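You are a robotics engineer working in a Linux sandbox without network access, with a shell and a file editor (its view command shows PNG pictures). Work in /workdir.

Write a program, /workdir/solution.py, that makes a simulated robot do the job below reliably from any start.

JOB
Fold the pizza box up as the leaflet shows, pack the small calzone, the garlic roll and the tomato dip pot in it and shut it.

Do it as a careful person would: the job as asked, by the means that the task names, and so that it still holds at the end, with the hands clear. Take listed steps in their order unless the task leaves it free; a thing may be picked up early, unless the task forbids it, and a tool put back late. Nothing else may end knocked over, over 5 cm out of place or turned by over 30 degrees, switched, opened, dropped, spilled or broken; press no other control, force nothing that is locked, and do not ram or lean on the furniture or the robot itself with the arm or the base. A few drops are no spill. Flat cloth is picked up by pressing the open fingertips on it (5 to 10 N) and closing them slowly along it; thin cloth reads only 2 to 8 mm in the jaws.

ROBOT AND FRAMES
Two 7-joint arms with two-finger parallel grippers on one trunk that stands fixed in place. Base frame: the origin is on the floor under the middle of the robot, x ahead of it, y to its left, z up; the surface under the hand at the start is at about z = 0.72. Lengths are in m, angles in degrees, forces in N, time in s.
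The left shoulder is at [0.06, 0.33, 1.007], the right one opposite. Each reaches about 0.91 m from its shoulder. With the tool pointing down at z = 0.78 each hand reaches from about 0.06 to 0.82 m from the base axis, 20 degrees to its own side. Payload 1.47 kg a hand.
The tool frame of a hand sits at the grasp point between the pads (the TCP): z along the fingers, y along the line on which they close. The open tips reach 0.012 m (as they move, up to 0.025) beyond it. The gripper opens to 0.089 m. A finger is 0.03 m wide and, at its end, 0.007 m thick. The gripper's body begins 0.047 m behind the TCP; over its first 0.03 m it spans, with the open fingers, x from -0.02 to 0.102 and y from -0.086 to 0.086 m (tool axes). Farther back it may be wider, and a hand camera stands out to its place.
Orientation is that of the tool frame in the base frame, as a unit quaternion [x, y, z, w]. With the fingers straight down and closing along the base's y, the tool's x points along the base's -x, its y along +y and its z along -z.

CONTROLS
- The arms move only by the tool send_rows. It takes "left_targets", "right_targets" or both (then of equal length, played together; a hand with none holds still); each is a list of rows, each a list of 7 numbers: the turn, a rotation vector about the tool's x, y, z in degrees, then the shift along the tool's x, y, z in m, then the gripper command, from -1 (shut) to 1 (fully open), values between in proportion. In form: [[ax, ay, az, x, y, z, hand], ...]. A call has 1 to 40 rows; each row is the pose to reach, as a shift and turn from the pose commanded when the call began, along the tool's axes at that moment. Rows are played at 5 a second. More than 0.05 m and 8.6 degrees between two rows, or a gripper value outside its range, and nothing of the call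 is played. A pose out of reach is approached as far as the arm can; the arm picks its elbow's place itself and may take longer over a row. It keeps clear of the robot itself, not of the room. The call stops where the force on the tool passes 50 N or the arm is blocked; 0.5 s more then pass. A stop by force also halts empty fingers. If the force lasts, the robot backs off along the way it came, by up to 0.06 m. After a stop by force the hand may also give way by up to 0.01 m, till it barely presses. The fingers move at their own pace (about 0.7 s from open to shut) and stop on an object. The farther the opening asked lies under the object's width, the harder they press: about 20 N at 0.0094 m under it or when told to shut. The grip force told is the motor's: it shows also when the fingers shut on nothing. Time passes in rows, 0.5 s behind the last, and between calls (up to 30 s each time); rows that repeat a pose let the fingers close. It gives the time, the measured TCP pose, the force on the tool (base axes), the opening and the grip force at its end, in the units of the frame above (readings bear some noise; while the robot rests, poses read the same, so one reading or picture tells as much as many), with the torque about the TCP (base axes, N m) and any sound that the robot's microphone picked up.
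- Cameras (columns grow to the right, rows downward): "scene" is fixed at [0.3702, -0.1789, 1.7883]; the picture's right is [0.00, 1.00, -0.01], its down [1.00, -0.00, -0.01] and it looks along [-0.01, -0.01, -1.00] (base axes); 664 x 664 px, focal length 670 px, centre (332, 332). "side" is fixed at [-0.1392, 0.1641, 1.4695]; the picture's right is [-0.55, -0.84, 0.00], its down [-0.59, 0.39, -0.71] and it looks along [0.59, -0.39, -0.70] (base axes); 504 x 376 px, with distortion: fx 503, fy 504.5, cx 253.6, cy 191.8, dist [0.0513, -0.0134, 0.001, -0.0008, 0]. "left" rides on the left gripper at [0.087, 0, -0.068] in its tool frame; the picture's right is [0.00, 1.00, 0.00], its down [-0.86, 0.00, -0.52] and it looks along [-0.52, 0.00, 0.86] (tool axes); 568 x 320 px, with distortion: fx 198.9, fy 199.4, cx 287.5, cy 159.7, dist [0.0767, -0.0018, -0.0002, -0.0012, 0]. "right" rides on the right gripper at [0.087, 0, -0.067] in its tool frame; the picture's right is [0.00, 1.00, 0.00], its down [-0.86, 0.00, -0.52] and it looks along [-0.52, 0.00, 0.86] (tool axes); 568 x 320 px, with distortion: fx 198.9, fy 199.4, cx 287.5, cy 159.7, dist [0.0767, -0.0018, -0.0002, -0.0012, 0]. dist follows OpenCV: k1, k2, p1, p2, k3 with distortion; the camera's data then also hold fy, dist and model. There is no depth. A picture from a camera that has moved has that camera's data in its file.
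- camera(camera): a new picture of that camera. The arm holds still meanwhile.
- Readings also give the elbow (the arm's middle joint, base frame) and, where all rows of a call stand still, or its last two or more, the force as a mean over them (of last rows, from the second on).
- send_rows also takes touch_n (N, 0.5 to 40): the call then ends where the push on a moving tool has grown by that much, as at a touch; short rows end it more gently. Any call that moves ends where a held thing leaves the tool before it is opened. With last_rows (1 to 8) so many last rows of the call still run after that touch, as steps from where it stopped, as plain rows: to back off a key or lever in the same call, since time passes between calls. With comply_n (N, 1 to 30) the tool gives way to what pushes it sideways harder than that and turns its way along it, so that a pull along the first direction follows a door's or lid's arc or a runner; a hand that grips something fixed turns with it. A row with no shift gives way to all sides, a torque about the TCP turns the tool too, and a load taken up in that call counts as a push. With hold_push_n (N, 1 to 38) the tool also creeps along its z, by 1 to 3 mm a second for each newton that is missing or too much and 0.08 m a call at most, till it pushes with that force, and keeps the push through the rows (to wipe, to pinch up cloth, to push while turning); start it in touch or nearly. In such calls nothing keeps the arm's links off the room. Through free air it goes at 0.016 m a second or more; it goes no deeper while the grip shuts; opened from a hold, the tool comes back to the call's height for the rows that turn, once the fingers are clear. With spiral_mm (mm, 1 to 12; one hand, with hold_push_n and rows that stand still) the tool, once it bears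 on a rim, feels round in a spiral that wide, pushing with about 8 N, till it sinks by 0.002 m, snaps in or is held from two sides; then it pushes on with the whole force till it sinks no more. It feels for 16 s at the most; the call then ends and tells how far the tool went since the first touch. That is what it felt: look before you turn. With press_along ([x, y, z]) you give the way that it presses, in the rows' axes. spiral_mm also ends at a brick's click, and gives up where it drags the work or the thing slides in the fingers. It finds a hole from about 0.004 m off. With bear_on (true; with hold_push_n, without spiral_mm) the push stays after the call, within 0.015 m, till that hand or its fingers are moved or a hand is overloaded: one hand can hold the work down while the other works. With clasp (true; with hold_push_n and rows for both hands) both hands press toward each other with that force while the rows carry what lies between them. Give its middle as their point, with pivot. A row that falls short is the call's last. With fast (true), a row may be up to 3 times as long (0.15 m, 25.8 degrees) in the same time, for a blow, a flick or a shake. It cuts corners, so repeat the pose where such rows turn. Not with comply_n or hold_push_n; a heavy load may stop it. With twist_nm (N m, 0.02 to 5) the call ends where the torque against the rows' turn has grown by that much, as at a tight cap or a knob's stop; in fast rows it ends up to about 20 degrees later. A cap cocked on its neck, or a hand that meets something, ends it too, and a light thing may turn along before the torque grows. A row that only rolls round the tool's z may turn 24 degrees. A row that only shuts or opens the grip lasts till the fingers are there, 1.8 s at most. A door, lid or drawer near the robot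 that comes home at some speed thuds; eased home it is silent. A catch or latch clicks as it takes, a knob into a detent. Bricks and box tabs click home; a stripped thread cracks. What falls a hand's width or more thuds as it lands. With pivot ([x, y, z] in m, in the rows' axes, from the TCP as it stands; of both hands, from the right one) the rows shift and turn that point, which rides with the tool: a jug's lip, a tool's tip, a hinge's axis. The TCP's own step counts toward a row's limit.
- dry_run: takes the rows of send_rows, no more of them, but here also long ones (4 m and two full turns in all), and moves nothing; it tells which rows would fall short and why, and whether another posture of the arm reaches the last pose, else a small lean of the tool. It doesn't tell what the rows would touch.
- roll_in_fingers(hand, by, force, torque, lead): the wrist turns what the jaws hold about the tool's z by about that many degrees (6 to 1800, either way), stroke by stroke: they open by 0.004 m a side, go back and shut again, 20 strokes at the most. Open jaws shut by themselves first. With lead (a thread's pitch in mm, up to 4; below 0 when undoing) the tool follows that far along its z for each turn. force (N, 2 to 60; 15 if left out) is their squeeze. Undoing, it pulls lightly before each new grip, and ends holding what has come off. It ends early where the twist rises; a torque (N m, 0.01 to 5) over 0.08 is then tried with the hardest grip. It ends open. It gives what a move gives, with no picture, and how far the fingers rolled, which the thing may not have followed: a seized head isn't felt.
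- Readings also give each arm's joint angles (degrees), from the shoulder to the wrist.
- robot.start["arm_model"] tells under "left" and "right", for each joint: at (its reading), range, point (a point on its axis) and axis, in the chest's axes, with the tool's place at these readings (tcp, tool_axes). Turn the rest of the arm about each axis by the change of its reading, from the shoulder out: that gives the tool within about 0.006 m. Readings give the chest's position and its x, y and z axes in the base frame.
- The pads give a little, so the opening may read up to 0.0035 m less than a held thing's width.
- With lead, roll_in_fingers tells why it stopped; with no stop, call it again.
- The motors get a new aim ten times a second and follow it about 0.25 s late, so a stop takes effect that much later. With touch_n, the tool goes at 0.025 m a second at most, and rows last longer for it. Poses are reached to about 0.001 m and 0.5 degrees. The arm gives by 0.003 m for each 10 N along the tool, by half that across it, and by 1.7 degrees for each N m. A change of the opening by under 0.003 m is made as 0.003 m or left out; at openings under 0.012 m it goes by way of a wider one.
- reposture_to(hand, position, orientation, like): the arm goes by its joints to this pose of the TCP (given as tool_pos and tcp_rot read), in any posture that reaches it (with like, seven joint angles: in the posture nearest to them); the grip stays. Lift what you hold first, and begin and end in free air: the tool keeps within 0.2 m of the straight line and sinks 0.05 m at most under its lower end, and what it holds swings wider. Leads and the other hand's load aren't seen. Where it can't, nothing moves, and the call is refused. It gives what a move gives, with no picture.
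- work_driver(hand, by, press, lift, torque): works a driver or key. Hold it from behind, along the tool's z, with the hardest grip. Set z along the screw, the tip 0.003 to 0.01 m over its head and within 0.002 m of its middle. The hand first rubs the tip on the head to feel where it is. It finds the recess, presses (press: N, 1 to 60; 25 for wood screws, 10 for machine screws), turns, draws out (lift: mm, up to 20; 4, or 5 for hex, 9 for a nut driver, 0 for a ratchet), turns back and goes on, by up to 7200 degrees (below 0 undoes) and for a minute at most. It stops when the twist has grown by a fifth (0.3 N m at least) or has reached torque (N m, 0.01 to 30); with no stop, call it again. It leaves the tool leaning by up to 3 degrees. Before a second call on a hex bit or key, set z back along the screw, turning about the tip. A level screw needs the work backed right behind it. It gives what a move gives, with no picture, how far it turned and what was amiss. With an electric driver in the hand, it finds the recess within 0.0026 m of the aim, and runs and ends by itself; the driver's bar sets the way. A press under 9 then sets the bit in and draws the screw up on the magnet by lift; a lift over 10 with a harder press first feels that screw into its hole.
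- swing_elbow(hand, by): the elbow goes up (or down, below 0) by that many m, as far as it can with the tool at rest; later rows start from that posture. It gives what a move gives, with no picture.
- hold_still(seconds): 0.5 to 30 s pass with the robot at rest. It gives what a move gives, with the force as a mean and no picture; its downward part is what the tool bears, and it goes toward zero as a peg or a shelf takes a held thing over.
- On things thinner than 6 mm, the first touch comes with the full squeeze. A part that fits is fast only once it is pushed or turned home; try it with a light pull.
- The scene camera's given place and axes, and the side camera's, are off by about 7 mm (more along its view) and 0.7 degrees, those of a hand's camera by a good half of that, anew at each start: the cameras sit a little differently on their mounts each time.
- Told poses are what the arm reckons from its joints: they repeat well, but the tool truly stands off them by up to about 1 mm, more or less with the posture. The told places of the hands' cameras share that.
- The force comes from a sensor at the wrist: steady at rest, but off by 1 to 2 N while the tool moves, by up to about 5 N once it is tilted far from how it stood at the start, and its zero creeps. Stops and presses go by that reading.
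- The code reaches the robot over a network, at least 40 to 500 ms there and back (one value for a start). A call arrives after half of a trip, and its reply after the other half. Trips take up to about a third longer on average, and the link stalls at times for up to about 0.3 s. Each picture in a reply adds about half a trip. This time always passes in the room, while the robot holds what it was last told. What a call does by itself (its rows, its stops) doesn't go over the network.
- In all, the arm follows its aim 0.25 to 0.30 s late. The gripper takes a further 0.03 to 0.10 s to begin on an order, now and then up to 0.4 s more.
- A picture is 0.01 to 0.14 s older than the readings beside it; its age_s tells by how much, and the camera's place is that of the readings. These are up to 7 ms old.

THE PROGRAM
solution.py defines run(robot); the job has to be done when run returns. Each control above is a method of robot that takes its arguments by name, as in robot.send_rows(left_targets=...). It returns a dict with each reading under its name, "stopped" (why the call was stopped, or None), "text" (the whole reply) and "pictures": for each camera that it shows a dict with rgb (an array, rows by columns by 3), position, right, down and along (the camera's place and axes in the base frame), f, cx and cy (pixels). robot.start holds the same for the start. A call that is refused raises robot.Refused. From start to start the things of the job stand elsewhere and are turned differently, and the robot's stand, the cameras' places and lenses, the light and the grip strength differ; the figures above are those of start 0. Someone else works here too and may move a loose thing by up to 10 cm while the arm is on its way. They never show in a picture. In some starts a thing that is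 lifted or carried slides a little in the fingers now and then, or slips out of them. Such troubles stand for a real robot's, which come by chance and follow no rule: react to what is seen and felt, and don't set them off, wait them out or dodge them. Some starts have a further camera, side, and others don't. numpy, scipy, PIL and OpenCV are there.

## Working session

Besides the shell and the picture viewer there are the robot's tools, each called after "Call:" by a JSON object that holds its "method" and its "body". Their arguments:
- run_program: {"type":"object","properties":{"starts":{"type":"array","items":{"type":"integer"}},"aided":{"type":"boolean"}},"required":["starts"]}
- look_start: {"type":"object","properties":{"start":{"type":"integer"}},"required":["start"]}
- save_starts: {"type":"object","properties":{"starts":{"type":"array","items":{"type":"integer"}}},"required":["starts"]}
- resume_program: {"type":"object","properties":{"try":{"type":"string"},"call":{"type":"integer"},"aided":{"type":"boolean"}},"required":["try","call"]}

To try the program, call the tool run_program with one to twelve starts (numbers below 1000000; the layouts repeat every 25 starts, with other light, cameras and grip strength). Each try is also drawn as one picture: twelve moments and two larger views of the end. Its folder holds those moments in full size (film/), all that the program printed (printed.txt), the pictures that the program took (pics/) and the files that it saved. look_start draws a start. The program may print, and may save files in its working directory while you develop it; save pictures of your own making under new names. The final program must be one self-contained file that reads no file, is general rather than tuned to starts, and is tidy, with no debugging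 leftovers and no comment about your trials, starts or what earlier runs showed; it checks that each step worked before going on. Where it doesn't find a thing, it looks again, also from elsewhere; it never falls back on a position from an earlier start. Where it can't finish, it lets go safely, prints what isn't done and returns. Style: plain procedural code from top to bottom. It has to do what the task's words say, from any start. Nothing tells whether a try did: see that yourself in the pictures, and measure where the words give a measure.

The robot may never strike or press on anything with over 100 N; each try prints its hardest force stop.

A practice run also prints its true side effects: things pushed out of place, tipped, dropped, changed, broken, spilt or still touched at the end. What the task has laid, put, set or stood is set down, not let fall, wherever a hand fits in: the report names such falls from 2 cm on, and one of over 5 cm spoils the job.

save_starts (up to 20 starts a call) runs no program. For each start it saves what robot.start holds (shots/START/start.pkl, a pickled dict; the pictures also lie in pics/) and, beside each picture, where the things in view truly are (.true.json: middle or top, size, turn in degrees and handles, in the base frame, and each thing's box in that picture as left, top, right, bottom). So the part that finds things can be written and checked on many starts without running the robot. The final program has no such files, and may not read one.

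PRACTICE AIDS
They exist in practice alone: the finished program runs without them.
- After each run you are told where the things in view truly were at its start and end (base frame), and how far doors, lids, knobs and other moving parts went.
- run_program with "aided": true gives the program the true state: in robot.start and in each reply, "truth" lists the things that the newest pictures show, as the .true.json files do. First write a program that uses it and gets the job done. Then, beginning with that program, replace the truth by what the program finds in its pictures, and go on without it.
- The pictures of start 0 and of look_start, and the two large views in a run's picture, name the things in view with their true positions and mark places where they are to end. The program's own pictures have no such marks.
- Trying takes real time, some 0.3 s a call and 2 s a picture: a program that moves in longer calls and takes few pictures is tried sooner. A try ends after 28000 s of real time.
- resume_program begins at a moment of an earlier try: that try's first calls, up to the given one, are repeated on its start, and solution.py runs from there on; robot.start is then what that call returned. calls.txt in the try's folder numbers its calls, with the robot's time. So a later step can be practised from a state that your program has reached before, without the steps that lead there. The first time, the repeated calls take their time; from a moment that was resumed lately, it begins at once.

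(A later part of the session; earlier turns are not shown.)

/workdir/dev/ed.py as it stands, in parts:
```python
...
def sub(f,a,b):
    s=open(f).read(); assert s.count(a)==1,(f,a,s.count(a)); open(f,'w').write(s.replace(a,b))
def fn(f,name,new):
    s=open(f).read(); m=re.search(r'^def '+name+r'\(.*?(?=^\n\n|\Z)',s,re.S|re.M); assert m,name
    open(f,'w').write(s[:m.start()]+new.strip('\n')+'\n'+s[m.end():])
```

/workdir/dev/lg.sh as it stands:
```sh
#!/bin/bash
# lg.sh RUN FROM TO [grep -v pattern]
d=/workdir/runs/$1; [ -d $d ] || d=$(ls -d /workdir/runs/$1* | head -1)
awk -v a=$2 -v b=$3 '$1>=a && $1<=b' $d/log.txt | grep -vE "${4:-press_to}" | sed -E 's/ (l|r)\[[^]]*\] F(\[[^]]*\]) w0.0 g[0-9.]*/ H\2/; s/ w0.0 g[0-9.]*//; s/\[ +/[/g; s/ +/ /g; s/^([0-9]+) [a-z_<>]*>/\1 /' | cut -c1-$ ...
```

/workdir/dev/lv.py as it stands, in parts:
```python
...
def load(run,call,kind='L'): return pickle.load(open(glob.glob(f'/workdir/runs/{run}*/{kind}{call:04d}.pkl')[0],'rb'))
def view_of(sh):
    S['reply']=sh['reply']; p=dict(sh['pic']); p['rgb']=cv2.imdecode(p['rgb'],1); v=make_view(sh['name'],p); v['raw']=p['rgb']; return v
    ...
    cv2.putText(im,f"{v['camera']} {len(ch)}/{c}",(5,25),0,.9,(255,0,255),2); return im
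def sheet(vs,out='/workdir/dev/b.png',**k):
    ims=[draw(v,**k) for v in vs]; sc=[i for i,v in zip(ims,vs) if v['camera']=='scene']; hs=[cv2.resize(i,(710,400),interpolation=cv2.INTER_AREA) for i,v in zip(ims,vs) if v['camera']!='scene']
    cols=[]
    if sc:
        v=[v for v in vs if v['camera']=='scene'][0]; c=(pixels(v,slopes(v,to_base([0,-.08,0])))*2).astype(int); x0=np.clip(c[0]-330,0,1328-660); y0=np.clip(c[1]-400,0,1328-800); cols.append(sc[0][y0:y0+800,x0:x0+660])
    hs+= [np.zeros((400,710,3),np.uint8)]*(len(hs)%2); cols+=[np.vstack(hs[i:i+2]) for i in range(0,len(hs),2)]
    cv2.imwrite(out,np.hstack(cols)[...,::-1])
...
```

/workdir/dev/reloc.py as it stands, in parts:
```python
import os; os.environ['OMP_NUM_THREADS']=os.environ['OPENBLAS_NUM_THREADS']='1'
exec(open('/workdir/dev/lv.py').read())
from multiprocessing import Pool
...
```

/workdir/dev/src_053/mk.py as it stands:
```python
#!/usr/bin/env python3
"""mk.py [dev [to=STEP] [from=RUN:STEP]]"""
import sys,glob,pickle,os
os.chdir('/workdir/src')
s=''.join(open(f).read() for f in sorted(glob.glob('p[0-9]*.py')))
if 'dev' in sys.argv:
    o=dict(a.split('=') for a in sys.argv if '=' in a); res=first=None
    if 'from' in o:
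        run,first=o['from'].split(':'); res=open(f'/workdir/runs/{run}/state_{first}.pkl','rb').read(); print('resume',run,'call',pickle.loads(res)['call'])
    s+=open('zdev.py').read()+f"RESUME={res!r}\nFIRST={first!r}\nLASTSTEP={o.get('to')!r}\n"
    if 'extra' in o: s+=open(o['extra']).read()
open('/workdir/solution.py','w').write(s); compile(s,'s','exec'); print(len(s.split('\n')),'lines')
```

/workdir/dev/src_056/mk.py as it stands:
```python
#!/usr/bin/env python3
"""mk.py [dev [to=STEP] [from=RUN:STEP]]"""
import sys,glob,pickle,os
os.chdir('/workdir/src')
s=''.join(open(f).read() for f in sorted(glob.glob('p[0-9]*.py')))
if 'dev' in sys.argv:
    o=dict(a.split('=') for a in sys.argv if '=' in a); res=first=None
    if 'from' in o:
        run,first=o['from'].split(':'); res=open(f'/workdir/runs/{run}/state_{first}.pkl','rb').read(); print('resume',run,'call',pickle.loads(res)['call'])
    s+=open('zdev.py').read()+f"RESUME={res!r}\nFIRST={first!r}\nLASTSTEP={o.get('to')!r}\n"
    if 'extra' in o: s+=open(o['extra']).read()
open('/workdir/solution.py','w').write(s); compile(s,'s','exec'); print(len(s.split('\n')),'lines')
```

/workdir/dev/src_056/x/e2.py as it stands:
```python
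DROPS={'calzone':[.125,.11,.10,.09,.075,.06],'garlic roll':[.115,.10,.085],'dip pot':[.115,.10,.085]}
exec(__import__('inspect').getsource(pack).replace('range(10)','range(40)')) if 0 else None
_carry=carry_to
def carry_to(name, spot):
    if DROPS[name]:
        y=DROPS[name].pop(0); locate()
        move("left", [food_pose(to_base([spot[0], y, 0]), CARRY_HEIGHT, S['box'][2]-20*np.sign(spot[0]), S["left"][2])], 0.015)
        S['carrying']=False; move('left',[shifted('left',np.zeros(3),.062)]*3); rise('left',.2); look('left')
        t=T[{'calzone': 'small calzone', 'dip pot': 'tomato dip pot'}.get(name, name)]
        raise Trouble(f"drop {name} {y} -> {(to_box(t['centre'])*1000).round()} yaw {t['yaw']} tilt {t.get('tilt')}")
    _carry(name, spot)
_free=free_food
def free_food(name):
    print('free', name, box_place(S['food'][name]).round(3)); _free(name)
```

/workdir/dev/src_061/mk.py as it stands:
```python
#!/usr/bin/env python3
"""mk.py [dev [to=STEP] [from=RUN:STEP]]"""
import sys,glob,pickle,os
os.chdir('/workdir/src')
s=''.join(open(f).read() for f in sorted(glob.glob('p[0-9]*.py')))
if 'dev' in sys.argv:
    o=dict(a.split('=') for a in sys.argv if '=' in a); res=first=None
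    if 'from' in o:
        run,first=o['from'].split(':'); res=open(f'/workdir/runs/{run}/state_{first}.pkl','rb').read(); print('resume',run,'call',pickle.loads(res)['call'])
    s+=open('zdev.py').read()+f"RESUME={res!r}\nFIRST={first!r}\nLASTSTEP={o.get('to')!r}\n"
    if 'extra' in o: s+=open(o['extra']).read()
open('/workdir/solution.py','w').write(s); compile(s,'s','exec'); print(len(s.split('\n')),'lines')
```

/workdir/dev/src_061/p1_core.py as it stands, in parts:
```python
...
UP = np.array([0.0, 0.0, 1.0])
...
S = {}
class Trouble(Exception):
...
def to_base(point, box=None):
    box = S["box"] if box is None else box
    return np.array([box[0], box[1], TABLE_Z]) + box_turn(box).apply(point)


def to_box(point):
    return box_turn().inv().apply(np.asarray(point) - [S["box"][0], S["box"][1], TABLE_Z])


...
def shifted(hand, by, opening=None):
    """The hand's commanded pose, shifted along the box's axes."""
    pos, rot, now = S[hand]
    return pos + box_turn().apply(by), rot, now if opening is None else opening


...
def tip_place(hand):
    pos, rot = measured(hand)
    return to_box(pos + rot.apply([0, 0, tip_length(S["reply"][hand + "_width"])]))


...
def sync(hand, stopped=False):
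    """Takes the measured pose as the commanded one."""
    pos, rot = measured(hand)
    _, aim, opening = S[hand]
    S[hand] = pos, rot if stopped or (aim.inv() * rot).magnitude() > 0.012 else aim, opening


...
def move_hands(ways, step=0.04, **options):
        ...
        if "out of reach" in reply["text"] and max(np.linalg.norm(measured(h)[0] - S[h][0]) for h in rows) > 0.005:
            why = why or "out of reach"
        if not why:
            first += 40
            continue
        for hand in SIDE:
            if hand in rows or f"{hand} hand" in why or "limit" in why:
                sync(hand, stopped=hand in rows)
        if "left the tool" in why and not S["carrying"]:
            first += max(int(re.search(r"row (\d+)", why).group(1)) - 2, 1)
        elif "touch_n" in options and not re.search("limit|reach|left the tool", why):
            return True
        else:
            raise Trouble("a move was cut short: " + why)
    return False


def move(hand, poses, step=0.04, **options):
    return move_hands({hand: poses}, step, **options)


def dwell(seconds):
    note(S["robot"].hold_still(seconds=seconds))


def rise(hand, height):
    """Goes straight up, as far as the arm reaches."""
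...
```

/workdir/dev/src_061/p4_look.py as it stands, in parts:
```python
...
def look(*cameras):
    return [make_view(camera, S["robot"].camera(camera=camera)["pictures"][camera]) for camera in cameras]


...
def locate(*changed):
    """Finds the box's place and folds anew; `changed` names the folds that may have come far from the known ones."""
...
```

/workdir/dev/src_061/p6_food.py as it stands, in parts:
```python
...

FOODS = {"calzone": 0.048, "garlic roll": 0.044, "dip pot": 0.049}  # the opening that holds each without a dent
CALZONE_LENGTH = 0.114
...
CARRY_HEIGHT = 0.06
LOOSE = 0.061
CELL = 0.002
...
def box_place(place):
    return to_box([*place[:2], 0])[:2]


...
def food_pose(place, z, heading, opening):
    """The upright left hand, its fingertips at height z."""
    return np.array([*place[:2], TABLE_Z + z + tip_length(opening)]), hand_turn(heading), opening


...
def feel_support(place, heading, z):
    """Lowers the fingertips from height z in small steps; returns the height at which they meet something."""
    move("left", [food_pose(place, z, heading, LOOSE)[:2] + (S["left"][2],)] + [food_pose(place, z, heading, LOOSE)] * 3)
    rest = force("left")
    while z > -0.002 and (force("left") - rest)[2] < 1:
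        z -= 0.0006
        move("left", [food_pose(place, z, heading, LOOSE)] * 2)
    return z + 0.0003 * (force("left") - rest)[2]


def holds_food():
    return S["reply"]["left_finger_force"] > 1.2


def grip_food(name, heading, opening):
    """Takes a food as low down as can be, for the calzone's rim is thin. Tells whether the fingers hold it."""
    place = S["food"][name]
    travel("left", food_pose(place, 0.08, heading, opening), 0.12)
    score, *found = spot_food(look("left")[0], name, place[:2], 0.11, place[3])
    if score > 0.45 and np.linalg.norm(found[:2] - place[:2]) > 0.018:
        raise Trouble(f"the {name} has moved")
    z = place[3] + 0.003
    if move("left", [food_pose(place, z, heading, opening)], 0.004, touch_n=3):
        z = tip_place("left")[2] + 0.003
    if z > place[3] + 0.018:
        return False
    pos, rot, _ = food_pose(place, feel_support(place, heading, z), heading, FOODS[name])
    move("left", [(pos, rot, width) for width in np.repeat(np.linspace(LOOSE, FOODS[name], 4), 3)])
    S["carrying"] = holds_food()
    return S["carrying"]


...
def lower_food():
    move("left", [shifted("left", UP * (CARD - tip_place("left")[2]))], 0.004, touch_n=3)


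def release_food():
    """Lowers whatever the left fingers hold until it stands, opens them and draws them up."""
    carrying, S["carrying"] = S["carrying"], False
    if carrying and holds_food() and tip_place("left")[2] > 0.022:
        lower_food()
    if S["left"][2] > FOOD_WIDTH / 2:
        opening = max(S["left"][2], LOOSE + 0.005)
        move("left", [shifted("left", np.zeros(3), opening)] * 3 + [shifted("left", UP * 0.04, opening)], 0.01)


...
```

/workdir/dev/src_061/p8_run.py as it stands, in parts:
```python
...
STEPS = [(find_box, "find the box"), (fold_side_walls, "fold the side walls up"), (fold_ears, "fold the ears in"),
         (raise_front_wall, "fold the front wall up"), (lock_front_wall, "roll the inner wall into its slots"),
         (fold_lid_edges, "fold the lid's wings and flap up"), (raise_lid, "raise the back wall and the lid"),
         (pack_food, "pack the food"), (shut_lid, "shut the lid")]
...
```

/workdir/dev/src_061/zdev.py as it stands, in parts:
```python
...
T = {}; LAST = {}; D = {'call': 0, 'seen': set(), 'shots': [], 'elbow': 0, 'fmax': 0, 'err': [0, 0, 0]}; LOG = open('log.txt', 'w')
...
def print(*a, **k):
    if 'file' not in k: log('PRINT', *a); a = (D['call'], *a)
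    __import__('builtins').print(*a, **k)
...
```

```bash
cd /workdir; W=170 dev/lg.sh 062_start5 750 775 "press_to|elbow_up|rise|out of reach" | cut -c1-170;  W=170 dev/lg.sh 062_start1 768 790 "press_to|elbow_up|rise|out of reach" | cut -c1-170; cat runs/059_start0/log.txt | cut -c1-150 | grep -v "^[0-9]* *!" | sed -E 's/ +/ /g' | grep -iE " g[0-9]|PRINT" | awk '{print $1,$(NF-1),$NF}' | tr '\n' ';' | cut -c1-2500
```

```text
750 feel_support l*[-88.3 233.5 12.2] F[-0. -0.5 1.2] w60.7 
751 feel_support l*[-88.3 233.4 12.2] F[-0. -0.5 0.6] w60.7 
752 feel_support l*[-88.3 233.4 12.1] F[-0.7 -0.2 3.5] w60.7 g0.4 
753 grip_food l*[-87.9 233.2 13.8] F[-1.1 0.1 5.4] w45.9 g4.5 
756 LOCATE [0.426 0.007 4.355] [0.89] err[1.4 -0.6 0.1] 0.5s
757 carry_to l*[39.7 39.5 60.2] F[-0. -0.6 0.7] w42.9 
757 ! stopped in row 24 (left hand): the held thing left the tool; the commanded pose is now the measured one
757 PRINT Starting the step again: a move was cut short: stopped in row 24 (left hand): the held thing left the tool; the commanded pose is now the measured one
758 release_food l*[40. 40.3 104.4] F[-0.1 -0.5 0.5] w66.0 
760 travel l*[-123.3 236.1 266.6] F[0.1 -0.7 0.5] w88.8 j[12 -49 8 150 6 78 16] 
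761 SPOT garlic roll 0.02 [0.335 0.06 0. ] 0.012 err[-117. 4.] z0.019 yaw42.0 tilt0
762 travel l*[34.5 248.6 268.7] F[-0.1 -0.5 0.8] w88.8 j[7 -17 4 129 1 68 10] 
763 SPOT garlic roll 0.90 [0.456 0.057 0. ] 0.012 err[4. 1.] z0.019 yaw42.0 tilt0
764 travel l*[-1.5 49.6 157.6] F[-0. -0.4 0.6] w88.8 j[17 2 20 128 -1 50 38] 
765 SPOT garlic roll 0.86 [0.454 0.055 0. ] 0.012 err[2. -1.] z0.019 yaw42.0 tilt0
765 SPOT garlic roll 0.88 [0.452 0.055 0. ] 0.003 err[-0. -1.] z0.019 yaw42.0 tilt0
768 LOCATE [0.425 0.008 4.328] [0.89] err[1.4 0.5 0.1] 0.5s
769 travel l*[30.1 45.6 80.5] F[-0.1 -0.6 0.8] w88.8 j[14 16 21 126 -9 39 -18] 
770 SPOT garlic roll 0.87 [0.452 0.057 0. ] 0.003 err[-0. 1.] z0.019 yaw42.0 tilt0
771 grip_food l*[29.6 44.8 6. ] F[-0.1 -0.7 0.7] w88.8 
772 feel_support l*[29.1 44.7 5.6] F[-0. -0.6 0.6] w60.7 
773 feel_support l*[29. 44.8 5.6] F[-0.1 -0.6 0.5] w60.7 
774 feel_support l*[29.2 44.8 4.6] F[0.1 -0.6 0.6] w60.7 
775 feel_support l*[29.1 44.8 4.6] F[0. -0.7 0.5] w60.7 
770 LOCATE [0.437 -0.04 0.306] [0.9] err[0.1 -0.4 -0.1] back:39/34 lid:0/5 fbe:92/89 0.5s
771 travel l*[98.6 215.4 267.4] F[-0.7 0. 0.5] w88.8 j[21 4 -4 106 0 69 18] 
772 SPOT dip pot 0.90 [0.568 0.176 0. ] 0.012 err[0. 1.] z0.028 yaw90.0 tilt0
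773 travel l*[97. 214.6 157.3] F[-0.6 -0.4 0.5] w88.8 j[21 10 -3 118 1 52 18] 
774 SPOT dip pot 0.89 [0.568 0.176 0. ] 0.012 err[0. 1.] z0.028 yaw90.0 tilt0
774 SPOT dip pot 0.89 [0.568 0.176 0. ] 0.012 err[0. 1.] z0.028 yaw90.0 tilt0
777 LOCATE [0.437 -0.04 0.324] [0.88] err[-0.1 -0.9 -0.1] back:39/34 lid:0/5 fbe:92/89 0.5s
778 travel l*[133.1 214.8 80.3] F[-0.6 -0.1 0.4] w88.8 j[20 23 -3 113 2 43 16] 
779 SPOT dip pot 0.89 [0.512 0.188 0. ] 0.012 err[4. -0.] z0.028 yaw91.0 tilt0
779 PRINT Starting the step again: the dip pot has moved
780 release_food l*[133.6 215.5 120.3] F[-0.7 0. 0.6] w88.8 
782 travel l*[98. 215.8 267.2] F[-0.9 -0.1 0.3] w88.8 j[20 4 -2 107 0 69 18] 
783 SPOT dip pot 0.90 [0.508 0.188 0. ] 0.012 err[0. -0.] z0.028 yaw91.0 tilt0
784 travel l*[38.1 227.8 157.5] F[-0.4 -0.2 0.5] w88.8 j[20 0 -2 131 0 49 19] 
785 SPOT dip pot 0.90 [0.508 0.188 0. ] 0.012 err[0. -0.] z0.028 yaw91.0 tilt0
785 SPOT dip pot 0.90 [0.508 0.188 0. ] 0.012 err[0. -0.] z0.028 yaw91.0 tilt0
788 LOCATE [0.437 -0.04 0.364] [0.9] err[-0.3 -0.6 -0. ] back:39/34 lid:0/5 fbe:92/89 0.4s
789 travel l*[74.5 226.9 80.3] F[-0.6 0.1 0.6] w88.8 j[19 14 -2 128 1 39 17] 
790 SPOT dip pot 0.91 [0.51 0.188 0. ] 0.012 err[2. -0.] z0.028 yaw91.0 tilt0
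568 w53.7 g1.2;571 w53.2 g0.9;574 w52.4 g2.4;577 w52.4 g2.8;580 w52.1 g3.3;583 w52.1 g4.0;584 50:52.1/3.3,52.1/3.0 49.4:52.1/4.0,52.1/4.0;590 w52.4 g2.8;592 w52.4 g2.2;593 0.032] [];594 w52.4 g2.6;600 w52.4 g2.5;602 w52.4 g2.7;603 0.032] [];604 w52.4 g3.2;610 w51.6 g1.4;613 0.032] [];614 w51.3 g0.8;623 0.032] [];633 0.032] [];643 0.032] [];650 w51.6 g5.8;653 w52.4 g2.7;655 w50.8 g12.1;658 w52.4 g2.5;660 w50.0 g16.3;663 w52.4 g1.6;665 w50.0 g18.5;668 w52.4 g2.3;672 0.116, 0;678 w49.7 g1.6;680 w47.3 g3.1;682 w44.8 g5.1;683 45:47.3/3.1,47.3/2.6 41.5:44.8/5.1,44.8/5.5;684 w44.8 g5.2;687 w49.7 g1.6;689 w43.2 g7.4;692 w49.1 g2.1;694 w40.5 g10.9;695 w40.0 g9.3;697 w48.3 g1.0;699 w36.5 g16.5;700 w35.6 g10.5;704 w34.3 g17.0;705 w29.7 g15.8;711 47.5/0.1 z0.0;711 and shut.;
```

```bash
cd /workdir/src; cat x/e2.py | head -40; cat > x/e4.py <<'E'
def pack_food():
    name = "garlic roll"
    sync("left", True); S["left"] = (*S["left"][:2], 0.061)
    move("left", [shifted("left", UP * 0.005)] * 2)
    for widths in ([57.5, 54, 50.5, 47], [56.5, 53, 49.5, 46], [55.5, 52, 48.5, 45], [57.5, 54, 50.5, 47]):
        s = []
        for w in widths:
            move("left", [shifted("left", np.zeros(3), w / 1000)] * 2)
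            s.append(f"{w}:{S['reply']['left_width']*1000:.1f}/{S['reply']['left_finger_force']:.1f}")
        for _ in range(4):
            dwell(0.5); s.append(f"{S['reply']['left_width']*1000:.1f}/{S['reply']['left_finger_force']:.1f}")
        move("left", [shifted("left", UP * 0.015)], 0.01); s.append(f"up {S['reply']['left_width']*1000:.1f}/{S['reply']['left_finger_force']:.1f}")
        dwell(2); look("left"); s.append(f"{S['reply']['left_width']*1000:.1f}/{S['reply']['left_finger_force']:.1f} z{T['garlic roll']['centre'][2]}")
        move("left", [shifted("left", UP * -0.015)], 0.005)
        move("left", [shifted("left", np.zeros(3), 0.061)] * 3)
        print(*s)
STEPS[7] = (pack_food, "x")
E
./mk.py dev from=062_start11:pack_food to=pack_food extra=x/e4.py
```

```text
DROPS={'calzone':[.125,.10,.09,.075,.06],'garlic roll':[.115,.10,.085],'dip pot':[.115,.10,.085]}
_carry=carry_to
def carry_to(name, spot):
    if DROPS[name]:
        y=DROPS[name].pop(0); locate()
        move("left", [food_pose(to_base([spot[0], y, 0]), CARRY_HEIGHT, S['box'][2]-20*np.sign(spot[0]), S["left"][2])], 0.015)
        S['carrying']=False; move('left',[shifted('left',np.zeros(3),.062)]*3); rise('left',.2); look('left')
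        t=T[{'calzone': 'small calzone', 'dip pot': 'tomato dip pot'}.get(name, name)]
        raise Trouble(f"drop {name} {y} -> {(to_box(t['centre'])*1000).round()} yaw {t['yaw']} tilt {t.get('tilt')}")
    _carry(name, spot)
_free=free_food
def free_food(name,e):
    t=T[{'calzone': 'small calzone', 'dip pot': 'tomato dip pot'}.get(name, name)]
    print('free', name, e, box_place(S['food'][name]).round(3), t.get('tilt')); _free(name,e)
resume 062_start11 call 606
1591 lines
```

Call:
{"method": "resume_program", "body": {"try": "062_start11", "call": 674, "aided": true}}

```text
start 11: the program ran to its end; ended at 1333 s after 54 calls; force stops 0; side effects: none; picture: runs/063_start11/film.png
truly, at the start (base frame, m): pizza box middle [0.407, -0.069, 0.721], turned -169.0 degrees; small calzone middle [0.385, 0.292, 0.748], turned 78.0 degrees; pizza box inside top [0.407, -0.07, 0.723], turned -169.0 degrees; garlic roll middle [0.502, 0.266, 0.748], turned -102.0 degrees; tomato dip pot middle [0.582, 0.248, 0.748], turned 78.0 degrees; serving board middle [0.468, 0.273, 0.726], turned 78.0 degrees; pizza box right side middle [0.284, -0.093, 0.721], turned to 0.0 degrees (shut 90.0, open 0.0); pizza box front wall middle [0.381, 0.06, 0.721], turned to -0.0 degrees (shut 90.0, open 0.0); folded red t-shirt middle [0.379, 0.542, 0.751], turned -89.0 degrees; pizza box left side middle [0.53, -0.044, 0.721], turned to 0.0 degrees (shut 90.0, open 0.0); pizza box wall top middle [0.376, 0.086, 0.721], turned to 0.0 degrees (shut 90.0, open 0.0); pizza box back wall middle [0.433, -0.197, 0.721], turned to -0.0 degrees (shut 90.0, open 0.0); pizza box right front ear middle [0.258, 0.037, 0.721], turned to -0.0 degrees (shut 90.0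, open 0.0); folded red t-shirt middle [0.388, 0.547, 0.73], turned -91.0 degrees; pizza box inner wall middle [0.371, 0.113, 0.721], turned to 0.0 degrees (shut 90.0, open 0.0); pizza box right back ear middle [0.309, -0.221, 0.721], turned to 0.0 degrees (shut 90.0, open 0.0)
truly, at the end (base frame, m): pizza box middle [0.443, 0.062, 0.721], turned -180.0 degrees; small calzone middle [0.443, 0.019, 0.739], turned 89.0 degrees; pizza box inside top [0.443, 0.06, 0.723], turned -180.0 degrees; garlic roll middle [0.503, 0.265, 0.748], turned -101.0 degrees; tomato dip pot middle [0.582, 0.248, 0.748], turned 78.0 degrees; serving board middle [0.468, 0.273, 0.726], turned 78.0 degrees; pizza box left front ear middle [0.515, 0.165, 0.746], turned to 89.6 degrees (shut 90.0, open 0.0); pizza box front wall middle [0.443, 0.168, 0.746], turned to 89.4 degrees (shut 90.0, open 0.0); pizza box wall top middle [0.443, 0.165, 0.77], turned to 87.6 degrees (shut 90.0, open 0.0); pizza box inner wall middle [0.443, 0.161, 0.746], turned to 91.5 degrees (shut 90.0, open 0.0); pizza box lid flap middle [0.444, -0.236, 0.9], turned to 59.7 degrees (shut 90.0, open 0.0); pizza box right front ear middle [0.371, 0.165, 0.746], turned to 89.6 degrees (shut 90.0, open 0.0); pizza box left side middle [0.545, 0.062, 0.746], turned to 89.9 degrees (shut 90.0, open 0.0); pizza box left lid wing middle [0.539, -0.152, 0.831], turned to 94.8 degrees (shut 90.0, open 0.0); pizza box lid middle [0.444, -0.162, 0.815], turned to 4.9 degrees (shut 90.0, open 0.0); pizza box right side middle [0.342, 0.061, 0.746], turned to 89.9 degrees (shut 90.0, open 0.0)
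truly, parts that move: pizza box right side turns from 90 (shut) to 0 (open) degrees: 0 at the start, 0 to 158.5 on the way, 89.9 at the end; pizza box front wall turns from 90 (shut) to 0 (open) degrees: -0 at the start, -0 to 90.6 on the way, 89.4 at the end; pizza box left side turns from 90 (shut) to 0 (open) degrees: 0 at the start, 0 to 157.6 on the way, 89.9 at the end; pizza box wall top turns from 90 (shut) to 0 (open) degrees: 0 at the start, 0 to 97.9 on the way, 87.6 at the end; pizza box back wall turns from 90 (shut) to 0 (open) degrees: -0 at the start, -0.2 to 88.8 on the way, 35.3 at the end; pizza box right front ear turns from 90 (shut) to 0 (open) degrees: -0 at the start, -71.3 to 150 on the way, 89.6 at the end; pizza box inner wall turns from 90 (shut) to 0 (open) degrees: 0 at the start, 0 to 109.4 on the way, 91.5 at the end; pizza box right back ear turns from 90 (shut) to 0 (open) degrees: 0 at the start, -71.3 to 150.6 on the way, 88 at the end
620 57.5:58.0/0.1 54:54.0/0.0 50.5:50.0/1.5 47:47.2/2.9 47.2/3.1 47.2/1.9 47.2/2.8 47.2/2.7 up 46.8/2.9 46.8/2.9 z0.763
633 56.5:56.4/0.1 53:53.6/0.1 49.5:50.0/1.4 46:46.0/3.0 46.0/3.2 46.0/3.3 46.0/3.6 46.0/3.3 up 45.6/3.0 45.6/3.8 z0.762
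646 55.5:55.2/0.1 52:52.4/0.4 48.5:48.4/1.9 45:46.0/3.7 46.0/2.7 46.0/3.2 46.0/3.3 46.0/3.5 up 45.6/3.0 45.6/3.2 z0.763
660 57.5:57.2/0.0 54:54.0/0.1 50.5:50.8/0.7 47:48.0/1.3 48.0/2.1 48.0/1.4 48.0/0.9 48.0/1.2 up 48.0/1.6 48.0/2.3 z0.765
660 The box is folded, packed and shut.
```

```bash
cd /workdir/src; python3 - <<'E'
exec(open('/workdir/dev/ed.py').read())
sub('p1_core.py','''if "left the tool" in why and not S["carrying"]:''','''if "left the tool" in why:  # also told when a panel or a soft food eases off; the steps check for themselves''')
sub('p1_core.py','''"limit|reach|left the tool"''','''"limit|reach"''')
sub('p6_food.py','"garlic roll": 0.044','"garlic roll": 0.046')
sub('p6_food.py','LOOSE = 0.061','LOOSE = 0.062')
sub('p6_food.py','''> 1.2''','''> 1.0''')
sub('p6_food.py','''    """Takes a food as low down as can be, for the calzone's rim is thin. Tells whether the fingers hold it."""''','''    """Shuts the fingers on a food in small steps, low down. Tells whether they hold it."""''')
sub('p6_food.py','''    pos, rot, _ = food_pose(place, feel_support(place, heading, z), heading, FOODS[name])
    move("left", [(pos, rot, width) for width in np.repeat(np.linspace(LOOSE, FOODS[name], 4), 3)])
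''','''    move("left", [food_pose(place, z, heading, LOOSE)[:2] + (opening,)] + [food_pose(place, z, heading, LOOSE)] * 3)
    if name == "calzone":  # its rim is thin
        z = feel_support(place, heading, z)
    pos, rot, _ = food_pose(place, z, heading, FOODS[name])
    widths = np.linspace(LOOSE, FOODS[name], int((LOOSE - FOODS[name]) / 0.0031) + 1)
    move("left", [(pos, rot, width) for width in np.repeat(widths, 4)])
''')
sub('p6_food.py','''    move("left", [food_pose(place, z, heading, LOOSE)[:2] + (S["left"][2],)] + [food_pose(place, z, heading, LOOSE)] * 3)
    rest''','''    rest''')
fn('p6_food.py','carry_to','''def carry_to(name, spot):
    """Carries the food just over the front wall and lowers it to the box's floor, where the fingers are to lie
    across the calzone or along a diagonal. Tells whether it stayed in the fingers."""
    for _ in range(3):
        locate()
        place, heading = to_base([*spot, 0]), S["box"][2] - 45 * np.sign(spot[0])
        move("left", [shifted("left", UP * (CARRY_HEIGHT - tip_place("left")[2])),
                      food_pose(place, CARRY_HEIGHT, heading, FOODS[name])], 0.012)
        held = holds_food()
        lower_food()
        if tip_place("left")[2] < 0.022 or not held:
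            return held
    raise Trouble(f"the {name}'s spot is not free")
''')
sub('p6_food.py','''    if carrying and holds_food() and tip_place''','''    if carrying and tip_place''')
sub('p6_food.py','''                carry_to(name, spot)
                put, S["food"][name][:2] = True, S["left"][0][:2]
''','''                put = carry_to(name, spot)
                S["food"][name][:2] = S["left"][0][:2]
''')
E
cat > x/e2.py <<'E'
DROPS={'calzone':[.125,.10,.09,.075,.06],'garlic roll':[.115,.10,.085],'dip pot':[.115,.10,.085]}
_carry=carry_to
def carry_to(name, spot):
    if DROPS[name]:
        y=DROPS[name].pop(0); locate()
        move("left", [shifted("left", UP * (CARRY_HEIGHT - tip_place("left")[2])), food_pose(to_base([spot[0], y, 0]), CARRY_HEIGHT, S['box'][2]-20*np.sign(spot[0]), S["left"][2])], 0.012)
        S['carrying']=False; move('left',[shifted('left',np.zeros(3),.064)]*3); rise('left',.2); look('left')
        t=T[{'calzone': 'small calzone', 'dip pot': 'tomato dip pot'}.get(name, name)]
        print(f"drop {name} {y} -> {(to_box(t['centre'])*1000).round()} yaw {t['yaw']} tilt {t.get('tilt')}")
        return False
    return _carry(name, spot)
_free=free_food
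def free_food(name,e):
    t=T[{'calzone': 'small calzone', 'dip pot': 'tomato dip pot'}.get(name, name)]
    print('free', name, e, box_place(S['food'][name]).round(3), t.get('tilt')); _free(name,e)
_pack=pack
def pack(name, spot):
    for k in range(2):
        try: return _pack(name, spot)
        except Trouble as t: print('PACK FAILED', t)
E
./mk.py dev from=062_start11:pack_food to=pack_food extra=x/e2.py
```

```text
resume 062_start11 call 606
1596 lines
```

Call:
{"method": "resume_program", "body": {"try": "062_start11", "call": 606, "aided": true}}

```text
start 11: the program ran to its end; ended at 3508 s after 1405 calls; force stops 0; side effects: none; picture: runs/064_start11/film.png
truly, at the start (base frame, m): pizza box middle [0.407, -0.069, 0.721], turned -169.0 degrees; small calzone middle [0.385, 0.292, 0.748], turned 78.0 degrees; pizza box inside top [0.407, -0.07, 0.723], turned -169.0 degrees; garlic roll middle [0.502, 0.266, 0.748], turned -102.0 degrees; tomato dip pot middle [0.582, 0.248, 0.748], turned 78.0 degrees; serving board middle [0.468, 0.273, 0.726], turned 78.0 degrees; pizza box right side middle [0.284, -0.093, 0.721], turned to 0.0 degrees (shut 90.0, open 0.0); pizza box front wall middle [0.381, 0.06, 0.721], turned to -0.0 degrees (shut 90.0, open 0.0); folded red t-shirt middle [0.379, 0.542, 0.751], turned -89.0 degrees; pizza box left side middle [0.53, -0.044, 0.721], turned to 0.0 degrees (shut 90.0, open 0.0); pizza box wall top middle [0.376, 0.086, 0.721], turned to 0.0 degrees (shut 90.0, open 0.0); pizza box back wall middle [0.433, -0.197, 0.721], turned to -0.0 degrees (shut 90.0, open 0.0); pizza box right front ear middle [0.258, 0.037, 0.721], turned to -0.0 degrees (shut 90.0, open 0.0); folded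 red t-shirt middle [0.388, 0.547, 0.73], turned -91.0 degrees; pizza box inner wall middle [0.371, 0.113, 0.721], turned to 0.0 degrees (shut 90.0, open 0.0); pizza box right back ear middle [0.309, -0.221, 0.721], turned to 0.0 degrees (shut 90.0, open 0.0)
truly, at the end (base frame, m): pizza box middle [0.446, -0.086, 0.721], turned 171.0 degrees; small calzone middle [0.444, 0.206, 0.741], turned -101.0 degrees; pizza box inside top [0.446, -0.088, 0.723], turned 171.0 degrees; garlic roll middle [0.409, -0.007, 0.739], turned 73.0 degrees; tomato dip pot middle [0.638, -0.006, 0.743], turned -176.0 degrees; pizza box lid flap middle [0.4, -0.394, 0.884], turned to 59.7 degrees (shut 90.0, open 0.0); pizza box left lid wing middle [0.507, -0.32, 0.823], turned to 94.8 degrees (shut 90.0, open 0.0); pizza box lid middle [0.412, -0.314, 0.805], turned to 4.1 degrees (shut 90.0, open 0.0); pizza box right lid wing middle [0.318, -0.292, 0.823], turned to 93.3 degrees (shut 90.0, open 0.0); pizza box wall top middle [0.462, 0.016, 0.77], turned to 86.8 degrees (shut 90.0, open 0.0); pizza box left back ear middle [0.504, -0.201, 0.746], turned to 87.5 degrees (shut 90.0, open 0.0); pizza box back wall middle [0.427, -0.212, 0.734], turned to 31.3 degrees (shut 90.0, open 0.0); pizza box right side middle [0.346, -0.071, 0.746], turned to 89.9 degrees (shut 90.0, open 0.0); pizza box inner wall middle [0.461, 0.012, 0.746], turned to 92.3 degrees (shut 90.0, open 0.0); pizza box right front ear middle [0.39, 0.027, 0.746], turned to 89.6 degrees (shut 90.0, open 0.0); pizza box front wall middle [0.462, 0.019, 0.746], turned to 89.4 degrees (shut 90.0, open 0.0)
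truly, parts that move: pizza box right side turns from 90 (shut) to 0 (open) degrees: 0 at the start, 0 to 158.5 on the way, 89.9 at the end; pizza box front wall turns from 90 (shut) to 0 (open) degrees: -0 at the start, -0 to 90.6 on the way, 89.4 at the end; pizza box left side turns from 90 (shut) to 0 (open) degrees: 0 at the start, 0 to 157.6 on the way, 89.8 at the end; pizza box wall top turns from 90 (shut) to 0 (open) degrees: 0 at the start, 0 to 97.9 on the way, 86.8 at the end; pizza box back wall turns from 90 (shut) to 0 (open) degrees: -0 at the start, -0.2 to 88.8 on the way, 31.3 at the end; pizza box right front ear turns from 90 (shut) to 0 (open) degrees: -0 at the start, -71.3 to 150 on the way, 89.6 at the end; pizza box inner wall turns from 90 (shut) to 0 (open) degrees: 0 at the start, 0 to 109.4 on the way, 92.3 at the end; pizza box right back ear turns from 90 (shut) to 0 (open) degrees: 0 at the start, -71.3 to 150.6 on the way, 87.7 at the end
ll 0.1 -> [-50.  77.  23.] yaw 85.0 tilt 150
1105 free garlic roll False [-0.054  0.073] 150
1118 free garlic roll False [-0.052  0.073] 154
1131 free garlic roll False [-0.052  0.073] 155
1144 free garlic roll False [-0.051  0.073] 156
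1157 free garlic roll False [-0.051  0.07 ] 161
1170 free garlic roll False [-0.052  0.071] 162
1183 free garlic roll False [-0.051  0.071] 163
1196 free garlic roll False [-0.052  0.071] 163
1209 free garlic roll False [-0.052  0.071] 163
1222 free garlic roll False [-0.051  0.071] 163
1226 PACK FAILED the garlic roll could not be packed
1235 free garlic roll False [-0.051  0.07 ] 164
1248 free garlic roll False [-0.052  0.071] 164
1261 free garlic roll False [-0.052  0.07 ] 164
1274 free garlic roll False [-0.051  0.07 ] 164
1287 free garlic roll False [-0.052  0.071] 164
1300 free garlic roll False [-0.052  0.071] 164
1313 free garlic roll False [-0.052  0.071] 164
1326 free garlic roll False [-0.052  0.071] 165
1338 free garlic roll False [-0.052  0.071] 165
1350 free garlic roll False [-0.052  0.071] 165
1362 free garlic roll False [-0.052  0.07 ] 165
1374 free garlic roll False [-0.052  0.071] 166
1378 PACK FAILED the garlic roll could not be packed
1398 drop dip pot 0.115 -> [ 39. 127.  25.] yaw 14.0 tilt 81
1422 free dip pot False [0.078 0.098] 81
1452 free dip pot False [0.041 0.145] 76
1481 free dip pot False [0.035 0.145] 76
1512 free dip pot False [0.045 0.147] 76
1543 free dip pot False [0.079 0.155] 76
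1572 free dip pot False [0.079 0.145] 76
1602 free dip pot False [0.087 0.145] 76
1635 free dip pot False [0.097 0.146] 76
1664 free dip pot False [0.107 0.146] 76
1694 free dip pot False [0.121 0.15 ] 76
1722 free dip pot False [0.135 0.12 ] 76
1726 PACK FAILED the dip pot could not be packed
1751 free dip pot False [0.154 0.115] 76
1781 free dip pot False [0.162 0.118] 76
1807 Starting the step again: the dip pot was not found
1829 Starting the step again: the dip pot was not found
1852 Starting the step again: the dip pot was not found
1873 Starting the step again: the dip pot was not found
1895 Starting the step again: the dip pot was not found
1917 Starting the step again: the dip pot was not found
1942 Starting the step again: the dip pot was not found
1964 Starting the step again: the dip pot was not found
1988 Starting the step again: the dip pot was not found
2010 Starting the step again: the dip pot was not found
2011 PACK FAILED the dip pot could not be packed
2011 The box is folded, packed and shut.
```

```bash
cd /workdir; grep PRINT runs/064_start11/log.txt | cut -c1-130 | head -40; ls runs/064_start11 | grep -c pkl
```

```text
648 PRINT drop calzone 0.125 -> [ -6. 153.  18.] yaw -83.0 tilt 125
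656 PRINT free calzone False [-0.008  0.145] 125
693 PRINT free calzone True [-0.01   0.186] 130
722 PRINT drop calzone 0.1 -> [ -7. 192.  17.] yaw -78.0 tilt 139
749 PRINT drop calzone 0.09 -> [ 10. 123.  21.] yaw -80.0 tilt 113
757 PRINT free calzone False [0.008 0.148] 113
794 PRINT free calzone True [0.011 0.186] 113
839 PRINT free calzone True [-0.001  0.233] 113
863 PRINT PACK FAILED the calzone could not be packed
891 PRINT free calzone True [-0.001  0.241] 113
923 PRINT free calzone True [-0.006  0.251] 113
955 PRINT free calzone True [-0.004  0.251] 113
987 PRINT free calzone True [-0.003  0.253] 113
1019 PRINT free calzone True [-0.004  0.253] 113
1050 PRINT free calzone True [-0.004  0.254] 113
1054 PRINT PACK FAILED the calzone could not be packed
1075 PRINT drop garlic roll 0.115 -> [-38. 181.  21.] yaw 130.0 tilt 123
1096 PRINT drop garlic roll 0.1 -> [-50.  77.  23.] yaw 85.0 tilt 150
1105 PRINT free garlic roll False [-0.054  0.073] 150
1118 PRINT free garlic roll False [-0.052  0.073] 154
1131 PRINT free garlic roll False [-0.052  0.073] 155
1144 PRINT free garlic roll False [-0.051  0.073] 156
1157 PRINT free garlic roll False [-0.051  0.07 ] 161
1170 PRINT free garlic roll False [-0.052  0.071] 162
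1183 PRINT free garlic roll False [-0.051  0.071] 163
1196 PRINT free garlic roll False [-0.052  0.071] 163
1209 PRINT free garlic roll False [-0.052  0.071] 163
1222 PRINT free garlic roll False [-0.051  0.071] 163
1226 PRINT PACK FAILED the garlic roll could not be packed
1235 PRINT free garlic roll False [-0.051  0.07 ] 164
1248 PRINT free garlic roll False [-0.052  0.071] 164
1261 PRINT free garlic roll False [-0.052  0.07 ] 164
1274 PRINT free garlic roll False [-0.051  0.07 ] 164
1287 PRINT free garlic roll False [-0.052  0.071] 164
1300 PRINT free garlic roll False [-0.052  0.071] 164
1313 PRINT free garlic roll False [-0.052  0.071] 164
1326 PRINT free garlic roll False [-0.052  0.071] 165
1338 PRINT free garlic roll False [-0.052  0.071] 165
1350 PRINT free garlic roll False [-0.052  0.071] 165
1362 PRINT free garlic roll False [-0.052  0.07 ] 165
426
```

```bash
cd /workdir; W=150 dev/lg.sh 064_start11 786 866 "press_to|elbow_up|rise|out of reach|travel" | cut -c1-150 | head -50; cat > dev/fv.py <<'E'
exec(open('/workdir/dev/lv.py').read())
ims=[]
for c in sys.argv[2:]:
    r=load(sys.argv[1],int(c),'F'); S.clear(); S.update(r['S']); v=view_of(r['shot']); ims.append(cv2.putText(v['raw'].copy(),c,(5,25),0,.8,(255,0,255),2))
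ims+=[ims[0]*0]*(len(ims)%2)
cv2.imwrite('/workdir/dev/b.png',np.vstack([np.hstack(ims[i:i+2]) for i in range(0,len(ims),2)])[...,::-1])
E
ls runs/064_start11 | grep ^F | tr '\n' ' ' | cut -c1-1500
```

```text
786 release_food l*[11.3 190.3 43.4] F[-0.1 0.2 -0.3] w67.6 
789 SPOT calzone 0.65 [0.458 0.139 192. ] 0.012 err[2. -0.] z0.021 yaw-76.0 tilt113
791 SPOT calzone 0.61 [0.46 0.137 192. ] 0.012 err[4. -2.] z0.021 yaw-76.0 tilt113
791 SPOT calzone 0.69 [0.456 0.137 192. ] 0.0 err[0. -2.] z0.021 yaw-76.0 tilt113
794 LOCATE [0.442 -0.049 -0.824] [0.94] err[0. -0.9 -0.2] back:37/33 lid:0/4 flap:63/60 fbe:90/88 nW:97/93 0.5s
794 PRINT free calzone True [0.011 0.186] 113
796 nudge l*[20.4 147.3 43.9] F[0.3 0.3 -0.5] 
797 nudge l*[2.3 224.5 44.2] F[-0.7 -1.3 2.8] 
798 nudge l*[3.9 221.5 54.5] F[-0.1 -0. -0.3] 
801 SPOT calzone 0.58 [0.45 0.185 192. ] 0.012 err[4. -1.] z0.021 yaw-81.0 tilt113
803 SPOT calzone 0.61 [0.45 0.187 192. ] 0.012 err[4. 1.] z0.021 yaw-81.0 tilt113
803 SPOT calzone 0.67 [0.444 0.185 184. ] 0.0 err[-2. -1.] z0.021 yaw-81.0 tilt113
806 LOCATE [0.442 -0.049 -0.804] [0.93] err[0. -0.8 -0.2] back:37/33 lid:0/4 flap:63/60 nW:96/93 0.5s
808 SPOT calzone 0.67 [0.44 0.181 188. ] 0.0 err[-6. -5.] z0.021 yaw-81.0 tilt113
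809 grip_food l*[-0.8 234.1 11.5] F[-0.4 0.3 0.7] w88.8 g0.7 
810 grip_food l*[-1.9 233.6 14.9] F[-0.1 0.3 -0.4] w62.0 
811 feel_support l*[-1.9 233.6 13.5] F[-0.2 0.3 -0.3] w62.0 
812 feel_support l*[-1.9 233.6 13.5] F[-0.2 0.2 -0.3] w62.0 
813 feel_support l*[-1.9 233.7 12.7] F[-0.3 -0.1 -0.1] w62.0 
814 feel_support l*[-1.8 233.6 11.5] F[-0.2 0.1 0. ] w62.0 
815 feel_support l*[-1.8 233.5 11.6] F[-0.4 -0. -0.1] w62.0 
816 feel_support l*[-1.8 233.4 10.6] F[-0.1 0.1 -0.3] w62.0 
817 feel_support l*[-1.8 233.3 10.7] F[-0.1 0.2 -0.3] w62.0 
818 feel_support l*[-1.9 233.5 9.7] F[-0.4 -0.6 0.4] w62.0 
819 feel_support l*[-2.1 233.5 8.5] F[-0.4 -0.1 -0.1] w61.6 
820 feel_support l*[-2. 233.5 8.6] F[-0.3 -0.1 -0.3] w61.6 
821 feel_support l*[-2. 233.4 7.7] F[-0.3 -0. -0.2] w62.0 
822 feel_support l*[-2. 233.4 7.7] F[-0.2 -0.1 -0.1] w62.0 
823 feel_support l*[-2. 233.4 6.7] F[-0.5 -0. -0.7] w62.0 
824 feel_support l*[-1.9 233.4 5.6] F[-0.6 0.1 -0.3] w62.0 
825 feel_support l*[-1.9 233.4 5.6] F[-0.5 0.1 -0.2] w62.0 
826 feel_support l*[-1.9 233.5 4.9] F[-0.5 0.1 -0.5] w62.0 
827 feel_support l*[-1.9 233.5 4.9] F[-0.4 0.2 -0.5] w62.0 
828 feel_support l*[-1.9 233.4 3.8] F[-0.5 0.1 0.3] w62.0 
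829 feel_support l*[-1.9 233.4 3.7] F[-0.8 -0.1 2.3] w62.0 
830 grip_food l*[-2. 233.5 4.3] F[-0.1 0.4 0.1] w48.0 
831 release_food l*[-1.7 233.4 47.5] F[-0.1 0.2 -0.5] w66.8 
834 SPOT calzone 0.63 [0.45 0.189 192. ] 0.012 err[4. 3.] z0.021 yaw-81.0 tilt113
836 SPOT calzone 0.62 [0.45 0.187 192. ] 0.012 err[4. 1.] z0.021 yaw-81.0 tilt113
836 SPOT calzone 0.68 [0.444 0.185 184. ] 0.0 err[-2. -1.] z0.021 yaw-81.0 tilt113
839 LOCATE [0.442 -0.049 -0.833] [0.93] err[0.1 -0.4 -0.2] back:37/33 lid:0/4 flap:63/60 nW:96/93 0.5s
839 PRINT free calzone True [-0.001 0.233] 113
841 nudge l*[2.1 194.2 43.6] F[0.1 0.2 -0.3] 
842 nudge l*[-1.7 234.2 45.4] F[-0.1 -1. 2.1] 
843 nudge l*[-1.8 230.3 53.4] F[-0.2 -0. -0.5] 
846 SPOT calzone 0.62 [0.448 0.195 184. ] 0.012 err[3. 1.] z0.021 yaw-87.0 tilt113
848 SPOT calzone 0.61 [0.448 0.195 184. ] 0.012 err[3. 1.] z0.021 yaw-87.0 tilt113
848 SPOT calzone 0.68 [0.442 0.193 180. ] 0.0 err[-3. -1.] z0.021 yaw-87.0 tilt113
851 LOCATE [0.442 -0.049 -0.817] [0.93] err[0.1 -0.4 -0.2] back:37/33 lid:0/4 flap:63/60 nW:96/93 0.5s
853 SPOT calzone 0.68 [0.44 0.191 184. ] 0.0 err[-5. -3.] z0.021 yaw-87.0 tilt113
F0608.pkl F0610.pkl F0612.pkl F0614.pkl F0616.pkl F0618.pkl F0620.pkl F0622.pkl F0624.pkl F0626.pkl F0631.pkl F0651.pkl F0653.pkl F0668.pkl F0670.pkl F0675.pkl F0688.pkl F0690.pkl F0700.pkl F0702.pkl F0707.pkl F0725.pkl F0727.pkl F0732.pkl F0752.pkl F0754.pkl F0769.pkl F0771.pkl F0776.pkl F0789.pkl F0791.pkl F0801.pkl F0803.pkl F0808.pkl F0834.pkl F0836.pkl F0846.pkl F0848.pkl F0853.pkl F0866.pkl F0868.pkl F0873.pkl F0886.pkl F0888.pkl F0898.pkl F0900.pkl F0905.pkl F0918.pkl F0920.pkl F0930.pkl F0932.pkl F0937.pkl F0950.pkl F0952.pkl F0962.pkl F0964.pkl F0969.pkl F0982.pkl F0984.pkl F0994.pkl F0996.pkl F1001.pkl F1014.pkl F1016.pkl F1026.pkl F1028.pkl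 F1033.pkl F1045.pkl F1047.pkl F1057.pkl F1059.pkl F1064.pkl F1079.pkl F1081.pkl F1086.pkl F1100.pkl F1102.pkl F1113.pkl F1115.pkl F1126.pkl F1128.pkl F1139.pkl F1141.pkl F1152.pkl F1154.pkl F1165.pkl F1167.pkl F1178.pkl F1180.pkl F1191.pkl F1193.pkl F1204.pkl F1206.pkl F1217.pkl F1219.pkl F1230.pkl F1232.pkl F1243.pkl F1245.pkl F1256.pkl F1258.pkl F1269.pkl F1271.pkl F1282.pkl F1284.pkl F1295.pkl F1297.pkl F1308.pkl F1310.pkl F1321.pkl F1323.pkl F1333.pkl F1335.pkl F1345.pkl F1347.pkl F1357.pkl F1359.pkl F1369.pkl F1371.pkl F1381.pkl F1383.pkl F1388.pkl F1401.pkl F1403.pkl F1405.pkl F1407.pkl F1409.pkl F1411.pkl F1413.pkl F1415.pkl F1417.pkl F1419.pkl F1429.pkl F1431.pkl F1433.pkl F1435.pkl F1437.pkl F1439.pkl F1441.pkl F1443.pkl F1445.pkl F1447.pkl F1449.pkl F1459.pkl F1461.pkl F1463.pkl F1465.pkl F1467.pkl F1469.pkl F1471.pkl 
```

```bash
cd /workdir; python3 dev/fv.py 064_start11 626 690 791 1102 1419 1465
```

```text
(no output)
```

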